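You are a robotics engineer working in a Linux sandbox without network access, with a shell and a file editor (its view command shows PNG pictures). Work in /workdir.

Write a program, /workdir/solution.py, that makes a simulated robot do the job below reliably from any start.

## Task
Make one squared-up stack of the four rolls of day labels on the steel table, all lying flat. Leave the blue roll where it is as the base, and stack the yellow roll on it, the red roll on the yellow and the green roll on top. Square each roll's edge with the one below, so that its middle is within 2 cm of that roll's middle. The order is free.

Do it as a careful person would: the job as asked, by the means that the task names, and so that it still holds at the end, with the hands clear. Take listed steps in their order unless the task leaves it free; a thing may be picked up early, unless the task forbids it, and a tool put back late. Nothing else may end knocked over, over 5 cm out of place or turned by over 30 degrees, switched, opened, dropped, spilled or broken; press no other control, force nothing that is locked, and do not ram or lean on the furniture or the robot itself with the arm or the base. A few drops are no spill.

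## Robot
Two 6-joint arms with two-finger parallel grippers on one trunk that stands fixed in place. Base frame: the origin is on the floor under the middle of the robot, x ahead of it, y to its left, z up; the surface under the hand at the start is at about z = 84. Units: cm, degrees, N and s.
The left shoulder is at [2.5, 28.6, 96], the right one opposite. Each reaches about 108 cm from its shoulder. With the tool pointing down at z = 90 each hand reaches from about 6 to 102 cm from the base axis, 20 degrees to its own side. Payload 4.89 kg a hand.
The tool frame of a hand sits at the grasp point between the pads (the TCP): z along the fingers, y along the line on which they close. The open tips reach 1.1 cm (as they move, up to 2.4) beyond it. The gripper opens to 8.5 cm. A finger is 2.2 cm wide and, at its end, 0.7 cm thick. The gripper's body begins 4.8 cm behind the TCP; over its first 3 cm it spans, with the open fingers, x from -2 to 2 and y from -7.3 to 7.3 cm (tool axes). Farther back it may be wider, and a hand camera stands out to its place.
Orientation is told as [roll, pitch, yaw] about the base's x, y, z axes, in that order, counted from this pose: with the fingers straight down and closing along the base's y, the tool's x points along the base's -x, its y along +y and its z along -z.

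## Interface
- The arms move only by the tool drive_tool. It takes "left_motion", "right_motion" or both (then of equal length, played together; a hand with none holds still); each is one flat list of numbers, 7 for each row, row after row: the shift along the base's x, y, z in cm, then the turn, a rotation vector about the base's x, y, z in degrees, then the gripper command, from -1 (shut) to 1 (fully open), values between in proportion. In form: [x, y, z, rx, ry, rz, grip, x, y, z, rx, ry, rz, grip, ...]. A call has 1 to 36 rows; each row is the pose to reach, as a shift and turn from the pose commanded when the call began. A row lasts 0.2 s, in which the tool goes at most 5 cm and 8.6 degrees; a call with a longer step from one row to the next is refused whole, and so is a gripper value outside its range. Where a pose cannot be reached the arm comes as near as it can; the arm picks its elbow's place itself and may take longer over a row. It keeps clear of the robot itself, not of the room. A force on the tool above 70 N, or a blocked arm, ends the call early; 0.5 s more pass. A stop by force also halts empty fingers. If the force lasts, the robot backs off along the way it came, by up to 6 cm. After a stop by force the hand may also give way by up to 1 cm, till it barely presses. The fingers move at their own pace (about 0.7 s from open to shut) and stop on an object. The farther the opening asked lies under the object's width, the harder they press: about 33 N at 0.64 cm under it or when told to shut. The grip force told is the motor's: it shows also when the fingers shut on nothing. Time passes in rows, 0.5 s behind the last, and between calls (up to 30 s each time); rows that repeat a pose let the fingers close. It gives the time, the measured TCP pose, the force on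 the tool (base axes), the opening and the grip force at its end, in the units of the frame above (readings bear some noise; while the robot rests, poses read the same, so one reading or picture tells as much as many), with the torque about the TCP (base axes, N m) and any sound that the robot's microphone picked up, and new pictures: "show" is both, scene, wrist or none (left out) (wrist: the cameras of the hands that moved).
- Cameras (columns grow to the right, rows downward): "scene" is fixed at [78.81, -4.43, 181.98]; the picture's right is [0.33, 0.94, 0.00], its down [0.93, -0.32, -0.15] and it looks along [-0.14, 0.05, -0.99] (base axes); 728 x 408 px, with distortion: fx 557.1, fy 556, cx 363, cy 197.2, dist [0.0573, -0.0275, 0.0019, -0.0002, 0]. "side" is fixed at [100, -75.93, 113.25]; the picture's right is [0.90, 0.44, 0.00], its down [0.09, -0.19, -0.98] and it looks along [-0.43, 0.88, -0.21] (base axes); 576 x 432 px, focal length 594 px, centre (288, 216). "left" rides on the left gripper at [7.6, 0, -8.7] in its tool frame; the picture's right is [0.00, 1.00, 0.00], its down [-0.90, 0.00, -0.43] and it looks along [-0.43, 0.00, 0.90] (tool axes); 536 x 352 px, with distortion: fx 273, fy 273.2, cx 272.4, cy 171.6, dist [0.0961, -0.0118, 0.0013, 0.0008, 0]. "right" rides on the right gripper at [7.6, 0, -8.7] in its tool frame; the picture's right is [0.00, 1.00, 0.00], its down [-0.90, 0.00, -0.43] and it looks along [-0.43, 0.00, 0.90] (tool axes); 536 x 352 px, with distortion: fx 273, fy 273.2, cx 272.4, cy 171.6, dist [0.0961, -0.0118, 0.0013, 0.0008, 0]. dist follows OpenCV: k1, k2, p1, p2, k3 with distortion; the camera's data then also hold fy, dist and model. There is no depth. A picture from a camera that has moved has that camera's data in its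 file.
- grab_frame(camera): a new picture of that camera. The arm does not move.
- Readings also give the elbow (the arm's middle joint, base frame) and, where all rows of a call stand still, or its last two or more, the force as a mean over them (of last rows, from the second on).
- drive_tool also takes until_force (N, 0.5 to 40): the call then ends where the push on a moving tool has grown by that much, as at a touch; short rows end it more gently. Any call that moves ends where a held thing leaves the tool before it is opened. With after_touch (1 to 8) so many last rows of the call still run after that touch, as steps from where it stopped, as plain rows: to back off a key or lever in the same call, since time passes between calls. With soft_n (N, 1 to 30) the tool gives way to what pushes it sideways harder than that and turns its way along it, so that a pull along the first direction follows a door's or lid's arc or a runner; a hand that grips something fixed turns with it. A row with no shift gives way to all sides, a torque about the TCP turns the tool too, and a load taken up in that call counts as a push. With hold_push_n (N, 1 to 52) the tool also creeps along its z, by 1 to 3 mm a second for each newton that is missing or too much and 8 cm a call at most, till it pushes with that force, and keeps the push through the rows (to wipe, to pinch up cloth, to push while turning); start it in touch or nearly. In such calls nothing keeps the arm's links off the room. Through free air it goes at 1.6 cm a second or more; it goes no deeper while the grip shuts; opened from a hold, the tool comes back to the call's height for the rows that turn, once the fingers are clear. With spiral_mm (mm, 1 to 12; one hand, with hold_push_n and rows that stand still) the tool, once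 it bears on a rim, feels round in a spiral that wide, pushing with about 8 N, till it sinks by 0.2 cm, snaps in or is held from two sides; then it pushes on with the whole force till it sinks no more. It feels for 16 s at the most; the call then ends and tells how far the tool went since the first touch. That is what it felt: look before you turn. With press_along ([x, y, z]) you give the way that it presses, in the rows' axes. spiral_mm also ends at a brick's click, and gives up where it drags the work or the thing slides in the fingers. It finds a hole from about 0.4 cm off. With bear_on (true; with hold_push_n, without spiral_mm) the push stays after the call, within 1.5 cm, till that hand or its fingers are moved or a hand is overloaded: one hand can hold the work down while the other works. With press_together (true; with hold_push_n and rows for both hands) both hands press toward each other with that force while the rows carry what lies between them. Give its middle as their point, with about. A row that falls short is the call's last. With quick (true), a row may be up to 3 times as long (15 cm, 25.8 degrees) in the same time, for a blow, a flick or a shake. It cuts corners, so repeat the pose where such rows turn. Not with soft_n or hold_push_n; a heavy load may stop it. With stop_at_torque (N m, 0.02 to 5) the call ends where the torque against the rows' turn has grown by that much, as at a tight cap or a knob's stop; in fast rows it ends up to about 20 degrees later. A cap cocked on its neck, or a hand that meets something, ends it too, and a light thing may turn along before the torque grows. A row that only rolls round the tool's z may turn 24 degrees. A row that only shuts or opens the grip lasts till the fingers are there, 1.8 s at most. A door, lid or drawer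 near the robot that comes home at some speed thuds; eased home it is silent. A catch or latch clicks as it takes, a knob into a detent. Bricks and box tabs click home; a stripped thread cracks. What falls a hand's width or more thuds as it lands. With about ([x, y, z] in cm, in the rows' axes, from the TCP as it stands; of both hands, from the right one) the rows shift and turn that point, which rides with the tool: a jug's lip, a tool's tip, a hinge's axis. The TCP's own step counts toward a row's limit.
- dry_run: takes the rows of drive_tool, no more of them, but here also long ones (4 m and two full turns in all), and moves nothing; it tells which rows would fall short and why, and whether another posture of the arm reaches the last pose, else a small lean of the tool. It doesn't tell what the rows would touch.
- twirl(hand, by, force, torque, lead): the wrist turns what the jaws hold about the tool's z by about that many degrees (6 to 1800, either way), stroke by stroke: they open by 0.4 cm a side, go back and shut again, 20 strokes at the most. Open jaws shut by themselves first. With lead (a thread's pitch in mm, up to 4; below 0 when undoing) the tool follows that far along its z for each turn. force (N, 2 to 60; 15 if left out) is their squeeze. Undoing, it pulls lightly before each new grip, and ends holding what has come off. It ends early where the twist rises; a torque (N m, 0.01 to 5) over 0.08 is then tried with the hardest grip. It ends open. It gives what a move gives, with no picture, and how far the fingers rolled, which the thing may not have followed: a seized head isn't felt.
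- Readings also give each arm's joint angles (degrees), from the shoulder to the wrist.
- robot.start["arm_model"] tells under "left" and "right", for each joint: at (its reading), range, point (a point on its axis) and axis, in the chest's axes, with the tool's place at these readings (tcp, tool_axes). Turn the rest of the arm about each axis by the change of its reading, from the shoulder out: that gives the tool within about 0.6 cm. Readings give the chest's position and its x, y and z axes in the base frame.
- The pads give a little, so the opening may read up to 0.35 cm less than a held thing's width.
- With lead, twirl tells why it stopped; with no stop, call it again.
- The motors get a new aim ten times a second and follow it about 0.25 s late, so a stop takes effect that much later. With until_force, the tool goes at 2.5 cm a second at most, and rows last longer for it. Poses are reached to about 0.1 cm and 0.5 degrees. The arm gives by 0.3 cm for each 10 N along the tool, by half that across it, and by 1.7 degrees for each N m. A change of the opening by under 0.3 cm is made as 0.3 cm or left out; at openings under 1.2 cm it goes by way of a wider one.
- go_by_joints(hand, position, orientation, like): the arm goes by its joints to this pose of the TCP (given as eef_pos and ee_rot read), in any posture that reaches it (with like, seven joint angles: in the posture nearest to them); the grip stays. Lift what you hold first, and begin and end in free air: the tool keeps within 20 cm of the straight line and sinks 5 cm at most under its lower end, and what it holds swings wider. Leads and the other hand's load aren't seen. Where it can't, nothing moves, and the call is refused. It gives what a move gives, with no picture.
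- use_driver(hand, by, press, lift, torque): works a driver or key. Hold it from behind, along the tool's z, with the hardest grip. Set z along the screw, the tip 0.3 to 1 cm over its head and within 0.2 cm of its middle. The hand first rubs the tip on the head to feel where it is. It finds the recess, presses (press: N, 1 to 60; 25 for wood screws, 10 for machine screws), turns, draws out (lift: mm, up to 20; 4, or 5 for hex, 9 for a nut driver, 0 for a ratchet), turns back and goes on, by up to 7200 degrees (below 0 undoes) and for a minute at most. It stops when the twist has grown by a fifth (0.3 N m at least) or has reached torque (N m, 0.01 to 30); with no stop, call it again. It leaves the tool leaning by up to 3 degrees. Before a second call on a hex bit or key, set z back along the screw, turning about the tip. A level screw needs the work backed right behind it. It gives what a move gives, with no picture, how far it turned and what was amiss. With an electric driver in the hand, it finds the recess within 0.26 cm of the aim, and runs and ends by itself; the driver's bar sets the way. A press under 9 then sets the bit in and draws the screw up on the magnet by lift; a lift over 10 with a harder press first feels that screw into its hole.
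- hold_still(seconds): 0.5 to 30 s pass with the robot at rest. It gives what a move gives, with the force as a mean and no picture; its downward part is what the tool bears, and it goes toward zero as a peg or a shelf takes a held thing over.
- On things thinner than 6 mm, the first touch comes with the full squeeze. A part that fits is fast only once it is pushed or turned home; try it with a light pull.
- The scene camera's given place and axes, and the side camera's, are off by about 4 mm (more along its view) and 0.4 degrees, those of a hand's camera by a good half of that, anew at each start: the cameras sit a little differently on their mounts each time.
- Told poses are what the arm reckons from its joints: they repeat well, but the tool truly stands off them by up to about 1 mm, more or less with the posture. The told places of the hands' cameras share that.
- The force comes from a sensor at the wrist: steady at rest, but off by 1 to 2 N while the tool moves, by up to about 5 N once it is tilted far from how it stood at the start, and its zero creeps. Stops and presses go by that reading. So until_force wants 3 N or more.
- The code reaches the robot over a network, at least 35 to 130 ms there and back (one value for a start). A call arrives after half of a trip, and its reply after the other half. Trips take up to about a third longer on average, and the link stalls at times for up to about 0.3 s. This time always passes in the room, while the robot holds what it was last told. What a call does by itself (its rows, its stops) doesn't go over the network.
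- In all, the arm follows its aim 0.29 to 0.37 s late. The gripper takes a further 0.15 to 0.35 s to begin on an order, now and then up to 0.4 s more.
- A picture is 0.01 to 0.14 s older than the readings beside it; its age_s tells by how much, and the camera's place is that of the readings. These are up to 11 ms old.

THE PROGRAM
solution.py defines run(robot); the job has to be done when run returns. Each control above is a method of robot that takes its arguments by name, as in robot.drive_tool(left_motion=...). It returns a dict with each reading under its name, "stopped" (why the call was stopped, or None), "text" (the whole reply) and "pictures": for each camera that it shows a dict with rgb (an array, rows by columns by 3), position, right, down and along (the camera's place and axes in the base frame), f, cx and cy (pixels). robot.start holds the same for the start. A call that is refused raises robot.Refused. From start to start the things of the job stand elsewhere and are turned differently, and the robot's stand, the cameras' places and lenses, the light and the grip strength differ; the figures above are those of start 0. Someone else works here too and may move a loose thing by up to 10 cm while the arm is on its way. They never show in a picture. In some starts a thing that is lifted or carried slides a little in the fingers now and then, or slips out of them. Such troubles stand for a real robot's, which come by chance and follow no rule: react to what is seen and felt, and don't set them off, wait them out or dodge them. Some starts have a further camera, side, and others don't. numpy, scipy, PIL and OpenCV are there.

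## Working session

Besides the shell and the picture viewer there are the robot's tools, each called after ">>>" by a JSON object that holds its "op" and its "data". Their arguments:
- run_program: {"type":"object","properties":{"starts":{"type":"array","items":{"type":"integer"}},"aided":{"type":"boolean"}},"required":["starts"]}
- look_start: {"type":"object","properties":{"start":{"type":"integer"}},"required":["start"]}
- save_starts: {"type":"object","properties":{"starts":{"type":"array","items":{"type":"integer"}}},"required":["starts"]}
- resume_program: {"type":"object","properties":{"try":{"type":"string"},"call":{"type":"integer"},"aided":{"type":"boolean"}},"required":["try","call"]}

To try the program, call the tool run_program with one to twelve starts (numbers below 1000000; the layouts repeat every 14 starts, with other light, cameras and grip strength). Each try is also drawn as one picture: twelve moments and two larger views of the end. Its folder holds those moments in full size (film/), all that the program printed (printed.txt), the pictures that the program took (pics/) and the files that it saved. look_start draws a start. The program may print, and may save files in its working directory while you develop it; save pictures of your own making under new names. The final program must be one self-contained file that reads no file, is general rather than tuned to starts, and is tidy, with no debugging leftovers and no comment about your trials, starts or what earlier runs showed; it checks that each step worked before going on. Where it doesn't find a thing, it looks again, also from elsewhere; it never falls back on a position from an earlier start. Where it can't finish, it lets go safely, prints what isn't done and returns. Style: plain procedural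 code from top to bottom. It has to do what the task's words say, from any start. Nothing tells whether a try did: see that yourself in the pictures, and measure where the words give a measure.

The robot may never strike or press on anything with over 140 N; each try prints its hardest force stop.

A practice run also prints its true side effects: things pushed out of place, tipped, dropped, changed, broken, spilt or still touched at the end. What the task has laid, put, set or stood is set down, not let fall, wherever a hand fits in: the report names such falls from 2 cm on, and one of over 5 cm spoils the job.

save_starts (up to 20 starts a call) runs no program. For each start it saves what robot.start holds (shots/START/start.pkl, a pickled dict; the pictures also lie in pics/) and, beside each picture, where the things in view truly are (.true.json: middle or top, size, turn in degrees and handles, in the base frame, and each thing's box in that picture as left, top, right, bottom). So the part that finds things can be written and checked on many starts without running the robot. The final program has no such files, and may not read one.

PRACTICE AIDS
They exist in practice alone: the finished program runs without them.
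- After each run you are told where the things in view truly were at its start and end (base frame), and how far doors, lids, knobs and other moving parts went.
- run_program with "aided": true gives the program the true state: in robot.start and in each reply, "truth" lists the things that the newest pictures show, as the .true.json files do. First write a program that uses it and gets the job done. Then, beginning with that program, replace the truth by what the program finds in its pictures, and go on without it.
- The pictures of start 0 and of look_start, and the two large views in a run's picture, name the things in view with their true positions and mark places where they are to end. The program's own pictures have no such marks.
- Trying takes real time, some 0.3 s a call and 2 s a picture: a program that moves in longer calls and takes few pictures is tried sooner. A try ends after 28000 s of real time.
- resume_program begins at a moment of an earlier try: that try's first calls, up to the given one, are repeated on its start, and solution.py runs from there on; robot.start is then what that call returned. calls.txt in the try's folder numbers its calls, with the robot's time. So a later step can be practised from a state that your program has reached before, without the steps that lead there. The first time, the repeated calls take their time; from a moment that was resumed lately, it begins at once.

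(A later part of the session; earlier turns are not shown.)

```bash
cd /workdir && wc -l solution.py && sed -n 1,400p solution.py
```

```text
761 solution.py
"""Stack the four rolls of day labels on the steel table: blue, yellow, red, green from below.

Units are cm, degrees and N, in the robot's base frame.
A pose is [x, y, z, heading, tilt]: the jaws close level, the hand camera stands out
toward the heading, and a positive tilt swings the fingers that way, raising the camera.
A roll is a dict with "top", the middle of its upper face, and "axis", that face's normal.
"""
import cv2
import numpy as np
from scipy.ndimage import gaussian_filter1d, maximum_filter
from scipy.optimize import least_squares
from scipy.spatial.transform import Rotation

ORDER = ("blue", "yellow", "red", "green")
HUES = {"red": 0.0, "yellow": 48.0, "green": 140.0, "blue": 218.0}
ROLL_R, CORE_R, ROLL_H = 3.6, 1.27, 2.7
SQUARE = 1.2
HOVER = 4.0
UP = np.array([0.0, 0.0, 1.0])

# The table's own frame starts at the corner of its two rims: a runs toward the
# backsplash, b toward the dishwasher. Furniture is given as boxes in that frame.
TABLE_Z, RIM_Z, RIM_R, DEPTH, LENGTH = 84.0, 86.4, 1.7, 59.0, 112.0
FURNITURE = np.array([
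    [[DEPTH, -300, 0], [300, 300, 300]],        # backsplash and wall
    [[-8, LENGTH, 0], [300, 300, 300]],         # dishwasher
    [[1, 106, 96], [48, LENGTH, 122]],          # its handle
    [[-300, LENGTH - 2, 0], [0, 300, 94]],      # sink table
    [[-300, LENGTH + 15, 0], [0, 300, 300]],    # tap and spray
    [[-300, -300, 0], [300, -25, 300]],         # wire rack
])

HANDS = ("left", "right")
SHOULDER = {"left": np.array([6.0, 42.0, 96.0]), "right": np.array([6.0, -42.0, 96.0])}
INSET = {"left": -13.4, "right": 13.4}
UPPER_ARM, FOREARM, WRIST, TOOL = 42.5, 39.2, 10.0, 24.2
CAMERA = np.array([7.6, 0.0, -8.7])
CAMERA_DIP = 25.6
OPEN, SHUT = 1.0, -1.0
HEADINGS = np.arange(0.0, 360.0, 5.0)
TILTS = (0, -10, 10, -20, 20, 30, -30, 35, 40, 45, 50, 55, 60)

# The open hand as balls in the tool frame: x, y, z, radius.
HAND_BALLS = np.array(
    [[x, side * y, z, r] for side in (-1, 1) for x in (-0.55, 0.55)
     for y, z, r in ((4.6, 0.6, 0.6), (4.7, -0.7, 0.7), (4.8, -2.0, 0.8), (5.4, -3.5, 1.3), (5.9, -5.6, 1.7))]
    + [[0, -5.6, -8.2, 2.2], [0, 5.6, -8.2, 2.2], [0, 0, -7.3, 2.9], [0, 0, -12, 4.8], [0, 0, -17.5, 5.2],
       [8.3, 0, -10.2, 2.8], [-4.2, 0, -10.8, 3.0]])


# ---------------------------------------------------------------- geometry

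def unit(v):
    return v / np.linalg.norm(v, axis=-1, keepdims=True)


def level_way(degrees):
    turn = np.radians(degrees)
    return np.stack([np.cos(turn), np.sin(turn), np.zeros_like(turn)], axis=-1)


def spokes(axis, count=60):
    first = unit(np.cross(axis, [0.6, 0.8, 0.01]))
    turn = np.linspace(0, 2 * np.pi, count, endpoint=False)[:, None]
    return np.cos(turn) * first + np.sin(turn) * np.cross(axis, first)


def level_grid(low, high, z, step):
    x, y = np.meshgrid(np.arange(low[0], high[0], step), np.arange(low[1], high[1], step), indexing="ij")
    return np.dstack([x, y, np.full_like(x, z)])


def to_table(table, points):
    return (points - table["corner"]) @ table["axes"]


def from_table(table, points):
    return table["corner"] + points @ table["axes"].T


def apart(a, b):
    return np.linalg.norm((a - b)[..., :2], axis=-1)


def layer_of(top):
    return int(round((top[2] - TABLE_Z) / ROLL_H)) - 1


def layer_top(layer):
    return TABLE_Z + (layer + 1) * ROLL_H


# ---------------------------------------------------------------- seeing

def project(pic, points):
    d = points - pic["position"]
    depth = np.maximum(d @ pic["along"], 1e-3)
    x, y = d @ pic["right"] / depth, d @ pic["down"] / depth
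    k1, k2, p1, p2, k3 = pic.get("dist", np.zeros(5))
    r = x * x + y * y
    gain = 1 + k1 * r + k2 * r ** 2 + k3 * r ** 3
    u = pic["cx"] + pic["f"] * (x * gain + 2 * p1 * x * y + p2 * (r + 2 * x * x))
    v = pic["cy"] + pic.get("fy", pic["f"]) * (y * gain + p1 * (r + 2 * y * y) + 2 * p2 * x * y)
    in_lens = r < 1.5 * (pic["cx"] ** 2 + pic["cy"] ** 2) / pic["f"] ** 2
    return np.where(in_lens, u, -9).astype(np.float32), np.where(in_lens, v, -9).astype(np.float32)


def sample(pic, points):
    """Colours that the picture shows at a 2-D array of points; NaN outside the picture."""
    u, v = project(pic, points)
    rgb = cv2.remap(pic["rgb"].astype(np.float32), u, v, cv2.INTER_LINEAR)
    rows, cols = pic["rgb"].shape[:2]
    rgb[(u < 1) | (v < 1) | (u > cols - 2) | (v > rows - 2)] = np.nan
    return rgb


def find_table(views):
    """Fit the table's outline, two bright rims around a smooth top, to (camera, picture) pairs."""
    step, half = 0.5, 170.0
    grid = level_grid((-half, -half), (half, half), RIM_Z, step)
    edges = np.zeros(grid.shape, np.float32)
    for camera, pic in views:
        grey = cv2.GaussianBlur(sample(pic, grid).mean(axis=2), (0, 0), 0.6)
        if camera in HANDS:
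            grey[project(pic, grid)[1] > 1.1 * pic["cy"]] = np.nan
        slope = np.dstack(np.gradient(np.log(grey + 30), step))
        slope /= np.sqrt(np.sum(slope ** 2, axis=2, keepdims=True) + 0.015)
        edges += np.nan_to_num(np.dstack([slope, np.sum(slope ** 2, axis=2) - 0.2])) * (0.5 if camera in HANDS else 1)

    def box(sums, a0, a1, b0, b1):
        i0, i1 = (slice(round((a - 60 + half) / step), round((a + 100 + half) / step)) for a in (a0, a1 + step))
        j0, j1 = (slice(round((b - 150 + half) / step), round((b + 50 + half) / step)) for b in (b0, b1 + step))
        return sums[i1, j1] - sums[i0, j1] - sums[i1, j0] + sums[i0, j0]

    def fit(yaw):
        c, s = float(np.cos(np.radians(yaw))), float(np.sin(np.radians(yaw)))
        turn = np.array([[c, s, half / step * (1 - c - s)], [-s, c, half / step * (1 + s - c)]])
        gx, gy, rough = cv2.split(cv2.warpAffine(edges, turn, edges.shape[:2], flags=cv2.INTER_LINEAR | cv2.WARP_INVERSE_MAP))
        inward, along, rough = (cv2.integral(m, sdepth=cv2.CV_64F) for m in (c * gx + s * gy, c * gy - s * gx, rough))
        score = 0.15 * box(rough, 0, 55, 111, 114) - 0.12 * box(rough, 5, 56, 5, 106)
        for low, high, weight in ((-2, -1.5, 1), (1, 2, -0.8), (3, 4, 0.4)):
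            score += weight * (box(inward, low, high, 3, 108) + box(along, 3, 58, low, high))
        i, j = np.unravel_index(score.argmax(), score.shape)
        axes = np.array([[c, -s, 0], [s, c, 0], [0, 0, 1]])
        return dict(score=score.max(), yaw=yaw, axes=axes, corner=axes @ [i * step - 60, j * step - 150, 0])

    coarse = max(map(fit, np.arange(-99, 100, 1.5)), key=lambda t: t["score"])
    return max(map(fit, coarse["yaw"] + np.arange(-1.5, 1.6, 0.25)), key=lambda t: t["score"])


def ring_candidates(pic, table, z):
    """Places at height z over the table where the picture looks like a pale ring with a dark core."""
    step = 0.25
    grid = from_table(table, level_grid((-3, -3), (DEPTH + 4, LENGTH + 4), z, step))
    white = cv2.GaussianBlur(sample(pic, grid).min(axis=2), (0, 0), 0.6)
    gx, gy = np.nan_to_num(np.gradient(np.log(white + 30), step))
    size = np.hypot(gx, gy) + 0.06
    gx, gy = gx / size, gy / size
    dx, dy = np.mgrid[-17:18, -17:18] * step
    radius, turn = np.hypot(dx, dy), np.arctan2(dy, dx)

    def band(r, width, image, weight):
        kernel = np.exp(-0.5 * ((radius - r) / width) ** 2)
        return cv2.filter2D(image.astype(np.float32), -1, (kernel * weight / kernel.sum()).astype(np.float32))

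    core = band(CORE_R, 0.15, gx, np.cos(turn)) + band(CORE_R, 0.15, gy, np.sin(turn))
    edge = band(ROLL_R, 0.2, gx * gx - gy * gy, np.cos(2 * turn)) + band(ROLL_R, 0.2, 2 * gx * gy, np.sin(2 * turn))
    score = core + edge - 0.5 * band(2.4, 0.25, gx * gx + gy * gy, 1)
    peaks = (score == maximum_filter(score, 13)) & (score > 0.35) & (core > 0.3)
    return grid[peaks][np.argsort(-score[peaks])[:8]]


def ring_edges(pic, top, axis, reach):
    """Rays to the outer edge and the core's edge near a supposed roll, and the radius that each belongs to."""
    out = spokes(axis)
    pixel = np.linalg.norm(top - pic["position"]) / pic["f"]
    step = 0.025
    steps = np.arange(-reach, reach + step / 2, step)
    rays, radii = [], []
    for radius, way in ((ROLL_R, 1), (CORE_R, -1)):
        profile = sample(pic, top + out[:, None] * (radius + way * steps)[:, None])
        face = sample(pic, top + out[:, None] * (radius - way * (reach + 0.15)))
        change = np.linalg.norm(profile - face, axis=2) if way > 0 else (face - profile).sum(axis=2) / np.sqrt(3)
        slope = np.nan_to_num(gaussian_filter1d(change, max(0.05, 0.5 * pixel) / step, order=1, mode="nearest"))
        best = slope.argmax(axis=1)
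        sharp = (slope.max(axis=1) * max(0.1, pixel) / step > 5) & (best > 1) & (best < len(steps) - 2)
        rays.append((top + out * (radius + way * steps[best])[:, None])[sharp] - pic["position"])
        radii.append(np.full(sharp.sum(), radius))
    return np.vstack(rays), np.concatenate(radii)


def fit_ring(pic, top, axis=UP, free_height=False, free_lean=False):
    """Fit a roll's upper face to the picture from a first guess; None if no roll is there."""
    eye = pic["position"]
    slack = max(0.07, 0.6 * np.linalg.norm(top - eye) / pic["f"])
    stiffness = np.array([0, 0, 0.02 if free_height else 50] + 2 * [0.3 if free_lean else 500])
    for reach in (0.9, 0.9, 0.6, 0.4, 0.4):
        rays, radii = ring_edges(pic, top, axis, reach)
        if len(radii) < 40:
            return None
        across = spokes(axis, 4)[:2]

        def misfit(change):
            middle, normal = top + change[:3], unit(axis + change[3:] @ across)
            hits = eye + rays * ((middle - eye) @ normal / (rays @ normal))[:, None]
            return np.append(np.linalg.norm(hits - middle, axis=1) - radii, stiffness * change)

        fit = least_squares(misfit, np.zeros(5), loss="cauchy", f_scale=slack * reach / 0.6, max_nfev=25, x_scale="jac")
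        top, axis = top + fit.x[:3], unit(axis + fit.x[3:] @ across)
    on_edge = np.abs(fit.fun[:-5]) < 1.5 * slack
    outer, inner = on_edge[radii == ROLL_R].sum() / 60, on_edge[radii == CORE_R].sum() / 60
    if outer < 0.35 or inner < 0.55:
        return None
    shades = sample(pic, top + spokes(axis)[:, None] * np.array([0.5, 0.9, 2.0, 2.4, 2.8])[:, None])
    white = np.nanmedian(shades[:, 2:], axis=(0, 1))
    even = np.mean(np.linalg.norm(shades[:, 2:] - white, axis=2) < 0.15 * np.linalg.norm(white))
    dark = np.nanmedian(shades[:, :2]) / white.mean()
    if even < 0.55 or dark > 0.9 or outer + inner + even < 1.9:
        return None
    return dict(top=top, axis=axis, white=white, quality=outer + inner + even, dbg=(outer, inner, even, dark))


def label_colour(pic, ring, below=0):
    """The colour of the labels round a fitted roll, or round the one so many layers below it."""
    out = spokes(ring["axis"], 90)
    depths = below * ROLL_H + np.linspace(0.5, ROLL_H - 0.4, 7)
    wall = ring["top"] + ROLL_R * out[:, None] - depths[:, None] * ring["axis"]
    facing = np.sum(unit(pic["position"] - wall[:, 3]) * out, axis=1) > 0.15
    if facing.sum() < 8:
        return None
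    balanced = np.nan_to_num(sample(pic, wall[facing]) / ring["white"]).astype(np.float32)
    hue, rich, light = cv2.split(cv2.cvtColor(balanced, cv2.COLOR_RGB2HSV))
    vivid = (rich > 0.4) & (rich * light > 0.1)
    votes = sorted((np.mean(vivid & (np.abs((hue - h + 180) % 360 - 180) < (20 if h < 90 else 35))), colour)
                   for colour, h in HUES.items())
    return votes[-1][1] if votes[-1][0] > 0.2 + 1.5 * votes[-2][0] else None


def rings_in(pic, table, layers, close):
    """Rolls in a picture. A close picture also tells their height and lean."""
    found = []
    for layer in layers:
        for guess in ring_candidates(pic, table, layer_top(layer)):
            ring = fit_ring(pic, guess, free_height=close)
            if close and (ring is None or ring["quality"] < 2.9):
                leaning = fit_ring(pic, guess, free_height=True, free_lean=True)
                if leaning and leaning["axis"][2] < 0.985 and leaning["quality"] > (ring["quality"] + 0.15 if ring else 2.5):
                    ring = leaning
            if ring and layer_top(0) - 1.5 < ring["top"][2] < layer_top(len(ORDER)):
                found.append(ring)
    kept = []
    for ring in sorted(found, key=lambda r: -r["quality"]):
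        sight = unit(ring["top"] - pic["position"])
        if all(np.linalg.norm(np.cross(other["top"] - pic["position"], sight)) > 2.5 for other in kept):
            ring["colour"] = label_colour(pic, ring)
            kept.append(ring)
    return kept


# ---------------------------------------------------------------- the arms and the room

def tool_axes(poses):
    way, tilt = level_way(poses[..., 3]), np.radians(poses[..., 4:])
    x, z = way * np.cos(tilt) + UP * np.sin(tilt), way * np.sin(tilt) - UP * np.cos(tilt)
    return np.stack([x, np.cross(z, x), z], axis=-1)


def make_poses(points, heading, tilt):
    columns = np.broadcast_arrays(points[..., 0], points[..., 1], points[..., 2], heading, tilt)
    return np.stack(columns, axis=-1).astype(float)


def shifted(poses, shift):
    return make_poses(poses[..., :3] + shift, poses[..., 3], poses[..., 4])


def bearing(hand, points):
    """The direction of the arm's plane when its wrist is over these points."""
    d = points[..., :3] - SHOULDER[hand]
    aside = np.arcsin(INSET[hand] / np.maximum(np.hypot(d[..., 0], d[..., 1]), 14))
    return np.degrees(np.arctan2(d[..., 1], d[..., 0]) - aside)


def unwound(hand, poses):
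    """The same poses, with headings counted so that no turn between them crosses the wrist's stop."""
    plane = bearing(hand, poses)
    return make_poses(poses, plane + (poses[..., 3] - plane) % 360, poses[..., 4])


def arm_shape(hand, poses):
    """For each pose: the arm as balls (middles, radii), and how many cm it has to spare at its limits."""
    axes = tool_axes(poses)
    hand_end = poses[:, :3] - TOOL * axes[..., 2]
    sideways = level_way(bearing(hand, hand_end) + 90)
    link = unit(np.cross(axes[..., 2], sideways))
    wrist = hand_end - WRIST * link
    forearm_end = wrist - INSET[hand] * sideways
    span = np.linalg.norm(forearm_end - SHOULDER[hand], axis=1)
    way = unit(forearm_end - SHOULDER[hand])
    foot = (span ** 2 + UPPER_ARM ** 2 - FOREARM ** 2) / (2 * span)
    rise = np.sqrt(np.maximum(UPPER_ARM ** 2 - foot ** 2, 0))
    elbow = SHOULDER[hand] + foot[:, None] * way + rise[:, None] * np.cross(way, sideways)
    twist = np.degrees(np.arccos(np.clip(-np.sum(axes[..., 0] * link, axis=1), -1, 1)))
    swing = np.degrees(np.arcsin(np.abs(np.sum(axes[..., 2] * sideways, axis=1))))
    ahead = np.sum((forearm_end - SHOULDER[hand]) * np.cross(sideways, UP), axis=1)
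    spare = np.min([UPPER_ARM + FOREARM - span, span - 20, ahead - 8, (173 - twist) / 2, (62 - swing) / 2], axis=0)
    joints = [hand_end, wrist, forearm_end] + [elbow + k * (forearm_end - elbow) for k in (0, 0.25, 0.5, 0.75)]
    joints += [SHOULDER[hand] + k * (elbow - SHOULDER[hand]) + INSET[hand] * sideways for k in (0, 0.25, 0.5, 0.75, 1)]
    middles = np.concatenate([poses[:, None, :3] + HAND_BALLS[:, :3] @ axes.transpose(0, 2, 1), np.stack(joints, axis=1)], axis=1)
    return middles, np.append(HAND_BALLS[:, 3], np.full(len(joints), 8.0)), spare


def room_gap(job, middles, radii, skip=()):
    """The least gap between each set of balls and the rims, the furniture and the rolls."""
    points = to_table(job["table"], middles)
    a, b, z = np.moveaxis(points, -1, 0)
    gaps = [np.sqrt(a ** 2 + (b - b.clip(0, LENGTH)) ** 2 + (z - RIM_Z) ** 2) - RIM_R,
            np.sqrt(b ** 2 + (a - a.clip(0, DEPTH)) ** 2 + (z - RIM_Z) ** 2) - RIM_R,
            np.where(radii > 2, z - TABLE_Z, np.inf)]
    gaps += [np.linalg.norm(points - points.clip(low, high), axis=-1) for low, high in FURNITURE]
    for colour, roll in job["rolls"].items():
        if colour not in skip:
            crown = roll["top"][2] + ROLL_R * np.linalg.norm(roll["axis"][:2])
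            gaps.append(np.hypot((apart(middles, roll["top"]) - ROLL_R).clip(0), (z - crown).clip(0)))
    return np.min(np.min(gaps, axis=0) - radii, axis=-1)


def margins(job, hand, poses, other_pose, skip=(), grip=None):
    """For each pose: the gap to the room and the other arm, and the reach to spare."""
    middles, radii, spare = arm_shape(hand, poses)
    gap = room_gap(job, middles, radii, skip)
    if grip:
        load = grip["top"] - ROLL_H / 2 * grip["axis"] + 2.3 * spokes(grip["axis"], 10)
        load = poses[:, None, :3] + load @ tool_axes(poses).transpose(0, 2, 1)
        gap = np.minimum(gap, room_gap(job, load, np.full(10, 1.5), skip))
    others, other_radii, _ = arm_shape(other_hand(hand), other_pose[None])
    big = radii > 2
    between = np.linalg.norm(middles[:, big, None] - others[0, big], axis=-1) - radii[big, None] - other_radii[big]
    return np.minimum(gap, between.min(axis=(1, 2)) - 1), spare


def pose_costs(job, hand, stages, skip=()):
    """How awkward each alternative is, given its pose at every stage; infinite where it cannot be done."""
    gap, spare = np.min([margins(job, hand, poses, job["rest"][other_hand(hand)], skip) for poses in stages], axis=0)
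    twist = np.abs(stages[0][:, 3] - bearing(hand, stages[0]) - 180)
    cost = 2 * (2.5 - gap).clip(0) ** 2 + 0.3 * (4 - spare).clip(0) ** 2 + twist / 180
    return np.where((gap > 0.1) & (spare > 0.9), cost, np.inf)


def other_hand(hand):
    return HANDS[1 - HANDS.index(hand)]


def read_axes(job, hand):
    return Rotation.from_euler("xyz", job["now"][hand + "_ee_rot"], degrees=True).as_matrix() @ np.diag([-1.0, 1.0, -1.0])


def pose_of(job, hand):
    axes = read_axes(job, hand)
    heading = np.degrees(np.arctan2(axes[0, 1], -axes[1, 1]))
    tilt = np.degrees(np.arctan2(axes[2, 0], -axes[2, 2]))
    return unwound(hand, np.array([*job["now"][hand + "_eef_pos"], heading, tilt]))


def step_count(start, end, cm, degrees):
    change = end - start
    return int(np.ceil(max(np.linalg.norm(change[:3]) / cm, np.linalg.norm(change[3:]) / degrees, 1)))


def find_route(job, hand, goal):
    """Waypoints from the hand's pose to the goal: straight, over the top, or by a place near the shoulder."""
    start = pose_of(job, hand)
    high = max(start[2], goal[2])
    routes = [[goal]]
    for z in (high, high + 4, high + 10):
        up, down = shifted(start, (z - start[2]) * UP), shifted(goal, (z - goal[2]) * UP)
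        routes += [[up, goal], [down, goal], [up, down, goal]]
    for z in (high, high + 4, high + 10):
        for radius in (65, 52, 78, 40):
            for share in (0.5, 0, 1):
                plane = (1 - share) * bearing(hand, start) + share * bearing(hand, goal)
                hub = SHOULDER[hand] + radius * level_way(plane) + INSET[hand] * level_way(plane + 90)
                hub[2] = z
                turn = [make_poses(hub, end[3] - bearing(hand, end) + plane, end[4]) for end in (start, goal)]
                routes += [turn + [goal], [shifted(start, 4 * UP)] + turn + [goal]]
    other = pose_of(job, other_hand(hand))
    end_gap, end_spare = margins(job, hand, np.array([start, goal]), other, grip=job["grip"])
    for route in routes:
        legs = zip([start] + route, route)
        path = np.vstack([np.linspace(a, b, step_count(a, b, 1.0, 3.0) + 1) for a, b in legs])
        gap, spare = margins(job, hand, path, other, grip=job["grip"])
        from_ends = np.linalg.norm(path[:, None] - [start, goal], axis=2)
        wanted = np.minimum(2.5, np.min(end_gap - 0.2 + 0.1 * from_ends, axis=1))
        if np.all(gap > wanted) and spare.min() > min(0.9, end_spare[0] - 0.2):
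            return route
    return None


# ---------------------------------------------------------------- moving
```

```bash
cd /workdir && sed -n 400,900p solution.py
```

```text
def drive(job, hand, poses, **options):
    """One drive_tool call through these poses; False if it was stopped."""
    shifts = poses[:, :3] - job["now"][hand + "_eef_pos"]
    turns = Rotation.from_matrix(tool_axes(poses) @ read_axes(job, hand).T).as_rotvec(degrees=True)
    rows = np.column_stack([shifts, turns, np.full(len(poses), job["jaws"][hand])])
    job["now"] = job["robot"].drive_tool(**{hand + "_motion": rows.round(3).ravel().tolist()}, **options)
    LOG(job, hand, poses[-1], options)
    return not job["now"]["stopped"]


def glide(job, hand, goal, **options):
    """Go straight to a pose, easing in and out; False if the hand did not get there."""
    start = pose_of(job, hand)
    pieces = np.linspace(start, goal, step_count(start, goal, 80, 150) + 1)
    for a, b in zip(pieces, pieces[1:]):
        eased = (1 - np.cos(np.linspace(0, np.pi, step_count(a, b, 2.5, 4.6) + 3)[1:, None])) / 2
        if not drive(job, hand, a + eased * (b - a), **options):
            return False
    miss = pose_of(job, hand) - goal
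    return np.linalg.norm(miss[:3]) < 0.6 and np.linalg.norm(miss[3:]) < 3


def travel(job, hand, goal):
    route = find_route(job, hand, goal)
    if route is None: print("no route", hand, goal)
    return route is not None and all(glide(job, hand, pose) for pose in route)


def set_jaws(job, hand, command):
    job["jaws"][hand] = command
    drive(job, hand, np.tile(pose_of(job, hand), (3, 1)))


def rest_pose(job, hand):
    """A pose near the arm's own shoulder, off the table and clear of the furniture."""
    planes = np.arange(-30, 61, 10) * np.sign(SHOULDER[hand][1])
    points = SHOULDER[hand] + 32 * level_way(planes) + INSET[hand] * level_way(planes + 90) + 12 * UP
    poses = make_poses(points, planes + 180, 0)
    middles, radii, _ = arm_shape(hand, poses)
    off_table = -to_table(job["table"], points)[:, 0]
    return poses[np.argmax(room_gap(job, middles, radii).clip(max=10) + 0.5 * off_table.clip(max=15) - 0.03 * np.abs(planes))]


def park(job, hand):
    return np.abs(pose_of(job, hand) - job["rest"][hand]).max() < 2 or travel(job, hand, job["rest"][hand])


# ---------------------------------------------------------------- keeping track of the rolls

def grab(job, camera):
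    job["picture"] = job["robot"].grab_frame(camera=camera)["pictures"][camera]
    return job["picture"]


def layers_in_use(job):
    return range(min(max([layer_of(roll["top"]) for roll in job["rolls"].values()] + [0]) + 2, len(ORDER)))


def look(job, hand):
    """Note the rolls that this hand's camera shows now, and return their colours."""
    pic = grab(job, hand)
    rolls, seen = job["rolls"], set()
    for ring in rings_in(pic, job["table"], layers_in_use(job), close=True):
        print("   ring", ring["colour"], ring["top"].round(2), ring["axis"].round(2), np.round(ring["dbg"], 2))
        if job["grip"] and np.linalg.norm(ring["top"] - pose_of(job, hand)[:3]) < 2.5:
            continue
        nearby = [c for c in rolls if np.linalg.norm(rolls[c]["top"] - ring["top"]) < 2]
        colour = ring["colour"] or min(nearby, key=lambda c: np.linalg.norm(rolls[c]["top"] - ring["top"]), default=None)
        if colour is None or colour in seen or (job["grip"] and colour == job["grip"]["colour"]):
            continue
        seen.add(colour)
        ring["range"] = np.linalg.norm(ring["top"] - pic["position"])
        if ring["axis"][2] > 0.985:
            ring["top"][2] = layer_top(layer_of(ring["top"]))
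        if colour not in nearby or ring["range"] < max(25, rolls[colour]["range"]):
            rolls[colour] = ring
        for below in range(1, layer_of(ring["top"]) + 1):
            under, top = label_colour(pic, ring, below), ring["top"] - below * ROLL_H * UP
            if under and under not in seen and ring["axis"][2] > 0.985:
                seen.add(under)
                if under not in rolls or apart(rolls[under]["top"], top) > 4 or layer_of(rolls[under]["top"]) != layer_of(top):
                    rolls[under] = dict(top=top, axis=UP, range=np.inf)
    return seen


def inspect(job, spot):
    """Look at a spot on the slant, so that the labels show, with whichever hand does it best."""
    headings, slants = (g.ravel() for g in np.meshgrid(np.arange(0, 360, 10), (38, 50, 60)))
    eyes = spot + 32 * (level_way(headings) * np.sin(np.radians(slants))[:, None] + UP * np.cos(np.radians(slants))[:, None])
    poses = make_poses(eyes, headings, CAMERA_DIP - slants)
    poses = shifted(poses, -tool_axes(poses) @ CAMERA)
    choices = []
    for hand in HANDS:
        options = unwound(hand, poses)
        way = np.linalg.norm((options - pose_of(job, hand)) * [1, 1, 1, 0.2, 0.2], axis=1)
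        costs = pose_costs(job, hand, [options]) + way / 60 + slants / 30 + 2 * (options[:, 2] < layer_top(len(ORDER)))
        choices += [(cost, hand, pose) for cost, pose in zip(costs, options) if np.isfinite(cost)]
    for _, hand, pose in sorted(choices, key=lambda c: c[0])[:3]:
        if park(job, other_hand(hand)) and travel(job, hand, pose):
            return look(job, hand)
    return set()


def survey(job):
    """Find all rolls afresh: rings from above, then each from close by, then the rest of the table."""
    for hand in HANDS:
        park(job, hand)
    rings = rings_in(grab(job, "scene"), job["table"], [0], close=False)
    print("survey", [r["top"].round(1) for r in rings])
    seen = set()
    for ring in rings:
        if not any(apart(job["rolls"][colour]["top"], ring["top"]) < 3 for colour in seen):
            seen |= inspect(job, ring["top"])
    spots = [roll["top"] for colour, roll in job["rolls"].items() if colour not in seen]
    spots += [from_table(job["table"], np.array([a, b, layer_top(0)])) for b in (14, 42, 70, 96) for a in (14, 44)]
    for spot in spots:
        if len(seen) < len(ORDER):
            seen |= inspect(job, spot)
    job["rolls"] = {colour: roll for colour, roll in job["rolls"].items() if colour in seen}


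def stack_height(job):
    """How many rolls, from the blue one up, lie flat and square in their places."""
    rolls = job["rolls"]
    for layer, colour in enumerate(ORDER):
        if colour not in rolls or layer_of(rolls[colour]["top"]) != layer or rolls[colour]["axis"][2] < 0.985:
            return layer
        if layer and apart(rolls[colour]["top"], rolls[ORDER[layer - 1]]["top"]) > SQUARE:
            return layer
    return len(ORDER)


# ---------------------------------------------------------------- choosing grasps

def planned_grip(tilt):
    """A roll in the tool frame when it is taken at this tilt with the fingertips just above its underside."""
    sin, cos = np.sin(np.radians(tilt)), np.cos(np.radians(tilt))
    axis = np.array([sin, 0, -cos])
    return dict(axis=axis, top=axis * (ROLL_H - 0.45 - 1.65 * cos - 1.1 * abs(sin)))


def holding_poses(hand, grip, top, axis, headings):
    """Poses at which a roll held with this grip lies at top, with this axis."""
    tilt = np.arctan2(grip["axis"][0], -grip["axis"][2]) + np.arctan2(-level_way(headings) @ axis, axis[2])
    poses = make_poses(top, headings, np.degrees(tilt))
    return unwound(hand, shifted(poses, -tool_axes(poses) @ grip["top"]))


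def backed_off(poses, distance):
    return shifted(poses, distance * unit(UP - tool_axes(poses)[..., 2]))


def peering_poses(poses, spot):
    """Poses above these from which the camera sees the spot past the held roll."""
    poses = shifted(poses, HOVER * UP)
    axes = tool_axes(poses)
    eye, sight = poses[..., :3] + axes @ CAMERA, axes @ [-0.12, 0, 1]
    return shifted(poses, spot - eye - sight * (spot - eye)[..., 2:] / sight[..., 2:])


def column_of(job, top):
    return [colour for colour, roll in job["rolls"].items() if apart(roll["top"], top) < 2]


def picking_costs(job, hand, grip, colour):
    roll = job["rolls"][colour]
    headings = HEADINGS
    if roll["axis"][2] < 0.985:
        headings = np.degrees(np.arctan2(roll["axis"][1], roll["axis"][0])) + np.array([-8, 0, 8, 172, 180, 188])
    poses = holding_poses(hand, grip, roll["top"], roll["axis"], headings)
    stages = [poses, backed_off(poses, 4), backed_off(poses, 10), shifted(poses, HOVER * UP)]
    costs = pose_costs(job, hand, stages, column_of(job, roll["top"]))
    for place, heading in job["blocked"]:
        costs += 5 * (apart(place, roll["top"]) < 3) * (np.abs((headings - heading + 90) % 180 - 90) < 15)
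    return costs, poses


def placing_costs(job, hand, grip, spot, colour):
    poses = holding_poses(hand, grip, spot + ROLL_H * UP, UP, HEADINGS)
    stages = [poses, shifted(poses, HOVER * UP), peering_poses(poses, spot), backed_off(poses, 10)]
    return pose_costs(job, hand, stages, column_of(job, spot) + [colour]), poses


def plan_move(job, colour, spot):
    """The least awkward way to take a roll and set it on a spot: cost, hand, grip, heading."""
    best = (np.inf, None, None, None)
    for hand in HANDS:
        for tilt in TILTS:
            grip = planned_grip(tilt)
            picking, picks = picking_costs(job, hand, grip, colour)
            if picking.min() + abs(tilt) / 20 < best[0]:
                placing, places = placing_costs(job, hand, grip, spot, colour)
                costs = picking + np.min(placing + np.abs(picks[:, 3:4] - places[:, 3]) / 180, axis=1) + abs(tilt) / 20
                best = min(best, (costs.min(), hand, grip, picks[costs.argmin(), 3]), key=lambda plan: plan[0])
    return best


def free_spots(job, colour):
    """Bare places on the table, those that both arms reach most easily first."""
    spots = from_table(job["table"], level_grid((12, 12), (DEPTH - 14, LENGTH - 20), TABLE_Z, 5.0)).reshape(-1, 3)
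    for other, roll in job["rolls"].items():
        spots = spots[apart(spots, roll["top"]) > (6 if other == colour else 16)]
    strain = np.max([np.abs(apart(spots, SHOULDER[hand]) - 60) for hand in HANDS], axis=0)
    return spots[np.argsort(strain)]


# ---------------------------------------------------------------- handling a roll

def holds_roll(job, hand):
    return abs(job["now"][hand + "_gripper_width"] - 2 * ROLL_R) < 0.7


def pick_up(job, hand, colour, grip, heading):
    """Close in on a roll, looking twice on the way, grip it and lift it."""
    for distance in (10, 4, 0):
        roll = job["rolls"][colour]
        grasp = holding_poses(hand, grip, roll["top"], roll["axis"], np.array(heading))
        if distance == 0:
            break
        if not (travel if distance == 10 else glide)(job, hand, backed_off(grasp, distance)):
            job["blocked"].append((roll["top"], heading))
            return False
        if colour not in look(job, hand) or np.linalg.norm(job["rolls"][colour]["top"] - roll["top"]) > 1.5:
            print(f"The {colour} roll is not where it was.")
            return False
    if glide(job, hand, backed_off(grasp, 3.5)) and glide(job, hand, grasp, until_force=5):
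        set_jaws(job, hand, SHUT)
        if holds_roll(job, hand):
            job["grip"] = dict(grip, colour=colour)
            del job["rolls"][colour]
            return glide(job, hand, shifted(grasp, HOVER * UP)) or holds_roll(job, hand)
        set_jaws(job, hand, OPEN)
    print(f"The fingers did not get round the {colour} roll.")
    job["blocked"].append((roll["top"], heading))
    glide(job, hand, backed_off(grasp, 10))
    return False


def check_grip(job, hand, pic):
    """Measure how the held roll sits in the fingers; False if it is gone."""
    if not holds_roll(job, hand):
        return False
    grip, axes, tcp = job["grip"], read_axes(job, hand), pose_of(job, hand)[:3]
    ring = fit_ring(pic, tcp + axes @ grip["top"], axes @ grip["axis"], free_height=True, free_lean=True)
    if ring:
        top, axis = (ring["top"] - tcp) @ axes, ring["axis"] @ axes
        print("   grip", top.round(2), grip["top"].round(2), np.degrees(np.arctan2([axis[0], grip["axis"][0], axis[1]], [-axis[2], -grip["axis"][2], 1])).round(1), np.round(ring["dbg"], 2))
        grip["top"] = top
        if axis @ grip["axis"] < np.cos(np.radians(3)):
            grip["axis"] = unit(axis * [1, 0, 1])
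    else:
        print("   grip not seen")
    return True


def lower_and_release(job, hand, pose):
    """Lower the held roll onto its place by touch and let go; False if it met something else or nothing."""
    above = shifted(pose, HOVER * UP)
    if not glide(job, hand, above):
        return False
    if glide(job, hand, shifted(pose, 0.7 * UP), until_force=4):
        drive(job, hand, shifted(pose, np.arange(0.6, -0.9, -0.1)[:, None] * UP), until_force=3.5)
    touched = job["now"]["stopped"] and abs(pose_of(job, hand)[2] - pose[2]) < 0.8
    if not (touched and holds_roll(job, hand)):
        glide(job, hand, above)
        return False
    set_jaws(job, hand, OPEN)
    grip, job["grip"] = job["grip"], None
    job["rolls"][grip["colour"]] = dict(top=pose[:3] + tool_axes(pose) @ grip["top"], axis=UP, range=np.inf)
    glide(job, hand, backed_off(pose, 10))
    return True


def put_down(job, hand, spot, base=None):
    """Set the held roll on the roll named base, or else on the bare table at spot."""
    colour = job["grip"]["colour"]
    for _ in range(4):
        spot = job["rolls"][base]["top"] if base else spot
        costs, poses = placing_costs(job, hand, job["grip"], spot, colour)
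        costs = costs + np.abs(poses[:, 3] - pose_of(job, hand)[3]) / 180
        if not np.isfinite(costs.min()):
            return False
        pose = poses[costs.argmin()]
        for aside in (0, -6.5, 6.5):
            if travel(job, hand, shifted(peering_poses(pose, spot), aside * level_way(pose[3]))):
                seen = look(job, hand)
                if not check_grip(job, hand, job["picture"]):
                    return False
                if base is None or base in seen:
                    break
            elif not holds_roll(job, hand):
                return False
        else:
            return False
        if base is None and any(apart(roll["top"], spot) < 11 for roll in job["rolls"].values()):
            return False
        target = job["rolls"][base]["top"] if base else spot
        final = holding_poses(hand, job["grip"], target + ROLL_H * UP, UP, np.array(pose[3]))
        if np.linalg.norm(final[:3] - pose[:3]) < 2 and abs(final[4] - pose[4]) < 8 and lower_and_release(job, hand, final):
            return True
    return False


def move_roll(job, colour, base):
    """Bring a roll onto the roll named base; with none, or if one grasp cannot do it, to a bare spot."""
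    spot = job["rolls"][base]["top"] if base else None
    plan = plan_move(job, colour, spot) if base else (np.inf,)
    if plan[0] > 12:
        for free in free_spots(job, colour)[:12:4]:
            detour = plan_move(job, colour, free)
            if detour[0] + 4 < plan[0]:
                plan, spot, base = detour, free, None
                break
    if not np.isfinite(plan[0]):
        print(f"No grasp reaches the {colour} roll.")
        return False
    _, hand, grip, heading = plan
    print("plan", colour, base, spot, plan)
    source = job["rolls"][colour]["top"]
    if not (park(job, other_hand(hand)) and pick_up(job, hand, colour, grip, heading)) and not job["grip"]:
        return colour in inspect(job, job["rolls"][colour]["top"])
    if put_down(job, hand, spot, base):
        return colour in look(job, hand)
    for free in free_spots(job, colour)[::5]:
        if holds_roll(job, hand) and put_down(job, hand, free):
            return False
    if holds_roll(job, hand):
        raise RuntimeError("cannot put down")
    print(f"The {colour} roll slipped out of the fingers.")
    job["grip"] = None
    glide(job, hand, backed_off(pose_of(job, hand), 6))
    set_jaws(job, hand, OPEN)
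    return False


def LOG(job, hand, pose, options):
    n = job["now"]
    print(f"  {n['time_s']:6.1f} {hand} to {pose.round(1)} err {(pose_of(job, hand) - pose).round(2)} F {n[hand + '_ft_force']} w {n[hand + '_gripper_width']} g {n[hand + '_grip_force']} {options or ''} {n['stopped'] or ''}", [l for l in n["text"].split("\n") if "sound" in l.lower() or "short" in l.lower() or "heard" in l.lower()] or "")


def run(robot):
    np.set_printoptions(suppress=True)
    job = dict(robot=robot, now=robot.start, rolls={}, grip=None, blocked=[], jaws=dict.fromkeys(HANDS, OPEN))
    views = [(camera, pic) for camera, pic in robot.start["pictures"].items() if camera != "side"]
    job["table"] = find_table(views)
    job["rest"] = {hand: rest_pose(job, hand) for hand in HANDS}
    print(job["table"], job["rest"])
    survey(job)
    for _ in range(14):
        height = stack_height(job)
        if height == len(ORDER):
            if len(inspect(job, job["rolls"][ORDER[-1]]["top"])) == len(ORDER) and stack_height(job) == len(ORDER):
                break
            survey(job)
        elif height == 0 or ORDER[height] not in job["rolls"]:
            break
        elif not move_roll(job, ORDER[height], ORDER[height - 1]):
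            survey(job)
    for hand in HANDS:
        park(job, hand)
    print(stack_height(job), {c: r["top"].round(2) for c, r in job["rolls"].items()})
```

```bash
cd /workdir && ls runs runs/006_start1 runs/006_start1/pics | head -80; grep -v "^  *[0-9.]* \(left\|right\) to" runs/006_start1/printed.txt | head -40; cat common.py; cat mont.py
```

```text
runs:
004_start0
005_start0
006_start1
006_start2
006_start3
006_start4
006_start5
006_start6

runs/006_start1:
calls.txt
film
film.png
pics
printed.txt
solution.py

runs/006_start1/pics:
000_left.json
000_left.png
000_right.json
000_right.png
000_scene.json
000_scene.png
000_side.json
000_side.png
005_scene.json
005_scene.png
007_right.json
007_right.png
010_right.json
010_right.png
013_right.json
013_right.png
016_right.json
016_right.png
019_right.json
019_right.png
022_right.json
022_right.png
024_right.json
024_right.png
027_right.json
027_right.png
030_right.json
030_right.png
033_right.json
033_right.png
036_right.json
036_right.png
039_right.json
039_right.png
042_right.json
042_right.png
{'score': np.float64(1047.4586745544825), 'yaw': np.float64(-45.5), 'axes': array([[ 0.70090926,  0.71325045,  0.        ],
       [-0.71325045,  0.70090926,  0.        ],
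       [ 0.        ,  0.        ,  1.        ]]), 'corner': array([ -2.81851651, -79.88151203,   0.        ])} {'left': array([ 38. ,  28.6, 108. , 180. ,   0. ]), 'right': array([ 31.48709394, -18.4634743 , 108.        , 200.        ,
         0.        ])}
survey [array([ 65.5, -27.8,  86.7]), array([ 58.2, -73.8,  86.7]), array([ 25.3, -71.1,  86.7]), array([ 39. , -47.5,  86.7]), array([  41.5, -120.7,   86.7])]
   ring red [ 65.68 -27.21  86.86] [-0. -0.  1.] [0.78 1.   1.   0.43]
   ring green [ 58.2  -73.29  87.01] [-0.  0.  1.] [0.95 0.92 1.   0.36]
   ring yellow [ 25.29 -70.57  86.9 ] [0. 0. 1.] [1.   1.   1.   0.25]
   ring None [ 39.01 -46.79  87.04] [-0.  0.  1.] [1.   1.   1.   0.33]
   ring green [ 57.87 -72.67  87.4 ] [-0.  0.  1.] [0.82 1.   1.   0.49]
   ring yellow [ 25.19 -70.87  86.65] [-0.  0.  1.] [0.58 0.88 0.69 0.33]
   ring yellow [ 25.25 -70.63  86.88] [-0.  0.  1.] [1.   1.   1.   0.35]
   ring None [ 39.11 -46.95  86.8 ] [-0.  0.  1.] [1.   1.   1.   0.26]
   ring yellow [ 25.27 -70.47  86.88] [0. 0. 1.] [0.85 0.77 0.81 0.26]
   ring None [ 58.3  -73.37  86.84] [-0.  0.  1.] [0.97 1.   1.   0.29]
   ring green [ 58.32 -73.34  86.87] [-0.  0.  1.] [0.45 0.9  0.77 0.46]
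   ring red [ 65.38 -27.29  87.13] [-0. -0.  1.] [0.62 0.73 0.76 0.46]
   ring green [ 58.32 -73.36  86.79] [-0.  0.  1.] [0.75 1.   0.98 0.25]
   ring red [ 65.62 -27.22  86.88] [-0. -0.  1.] [1.   1.   1.   0.29]
0 {'red': array([ 65.62, -27.22,  86.7 ]), 'green': array([ 58.3 , -73.37,  86.7 ]), 'yellow': array([ 25.25, -70.63,  86.7 ])}
import pickle,json,glob,numpy as np,cv2
def load(s): return pickle.load(open(f'/workdir/shots/{s}/start.pkl','rb'))
NAMES={'monday':'blue','tuesday':'yellow','wednesday':'red','friday':'green'}
def truth(s):
    d={}
    for f in glob.glob(f'/workdir/shots/{s}/pics/*.true.json'):
        for t in json.load(open(f))['things']:
            n=t['name'].split()[0]
            if n in NAMES: d[NAMES[n]]=np.array(t['centre'])
    return d
def project(p,P):
    d=np.asarray(P,float)-p['position']
    z=d@p['along']; zz=np.where(z>1,z,np.nan)
    x=d@p['right']/zz; y=d@p['down']/zz
    k1,k2,p1,p2,k3=p.get('dist',[0]*5)
    r=x*x+y*y; r=np.where(r<2.5,r,np.nan); g=1+k1*r+k2*r*r+k3*r**3
    u=x*g+2*p1*x*y+p2*(r+2*x*x); v=y*g+p1*(r+2*y*y)+2*p2*x*y
    return np.nan_to_num(np.stack([p['f']*u+p['cx'],p.get('fy',p['f'])*v+p['cy']],-1),nan=-1e4)
def ray(p,uv):
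    K=np.array([[p['f'],0,p['cx']],[0,p.get('fy',p['f']),p['cy']],[0,0,1]])
    n=cv2.undistortPoints(np.array(uv,float).reshape(-1,1,2),K,np.array(p.get('dist',[0]*5),float)).reshape(-1,2)
    return n[:,:1]*p['right']+n[:,1:]*p['down']+p['along']
def ortho(p,z,x0,x1,y0,y1,res):
    X,Y=np.meshgrid(np.arange(x0,x1,res),np.arange(y0,y1,res),indexing='ij')
    uv=project(p,np.stack([X,Y,np.full_like(X,z)],-1)).astype(np.float32)
    return cv2.remap(p['rgb'],uv[...,0],uv[...,1],cv2.INTER_LINEAR)
TAB={0:(0,55,-48.7),1:(-45,-2.6,-80.2),2:(0,55,-48.7),3:(0,55,-53.7),4:(0,55,-53.7),5:(0,55,-53.7),6:(0,55,-48.7),7:(0,55,-53.7),8:(0,55,-53.7),9:(0,60,-53.7),10:(0,55,-48.7),11:(0,55,-53.7),12:(45,80.4,-2.3),13:(0,55,-53.7)}
import sys,cv2,numpy as np
def mont(files,cols=3,w=440,out='/workdir/pics/o.png'):
    ims=[]
    for f in files:
        im=cv2.imread(f); h=int(w*352/536); im=cv2.resize(im,(w,h),interpolation=cv2.INTER_AREA)
        cv2.putText(im,f.split('/')[-3][-12:]+' '+f.split('/')[-1][:-4],(4,14),0,.45,(0,0,255),1); ims.append(im)
    while len(ims)%cols: ims.append(ims[0]*0)
    cv2.imwrite(out,np.vstack([np.hstack(ims[i:i+cols]) for i in range(0,len(ims),cols)]))
if __name__=='__main__': mont(sys.argv[1:])
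```

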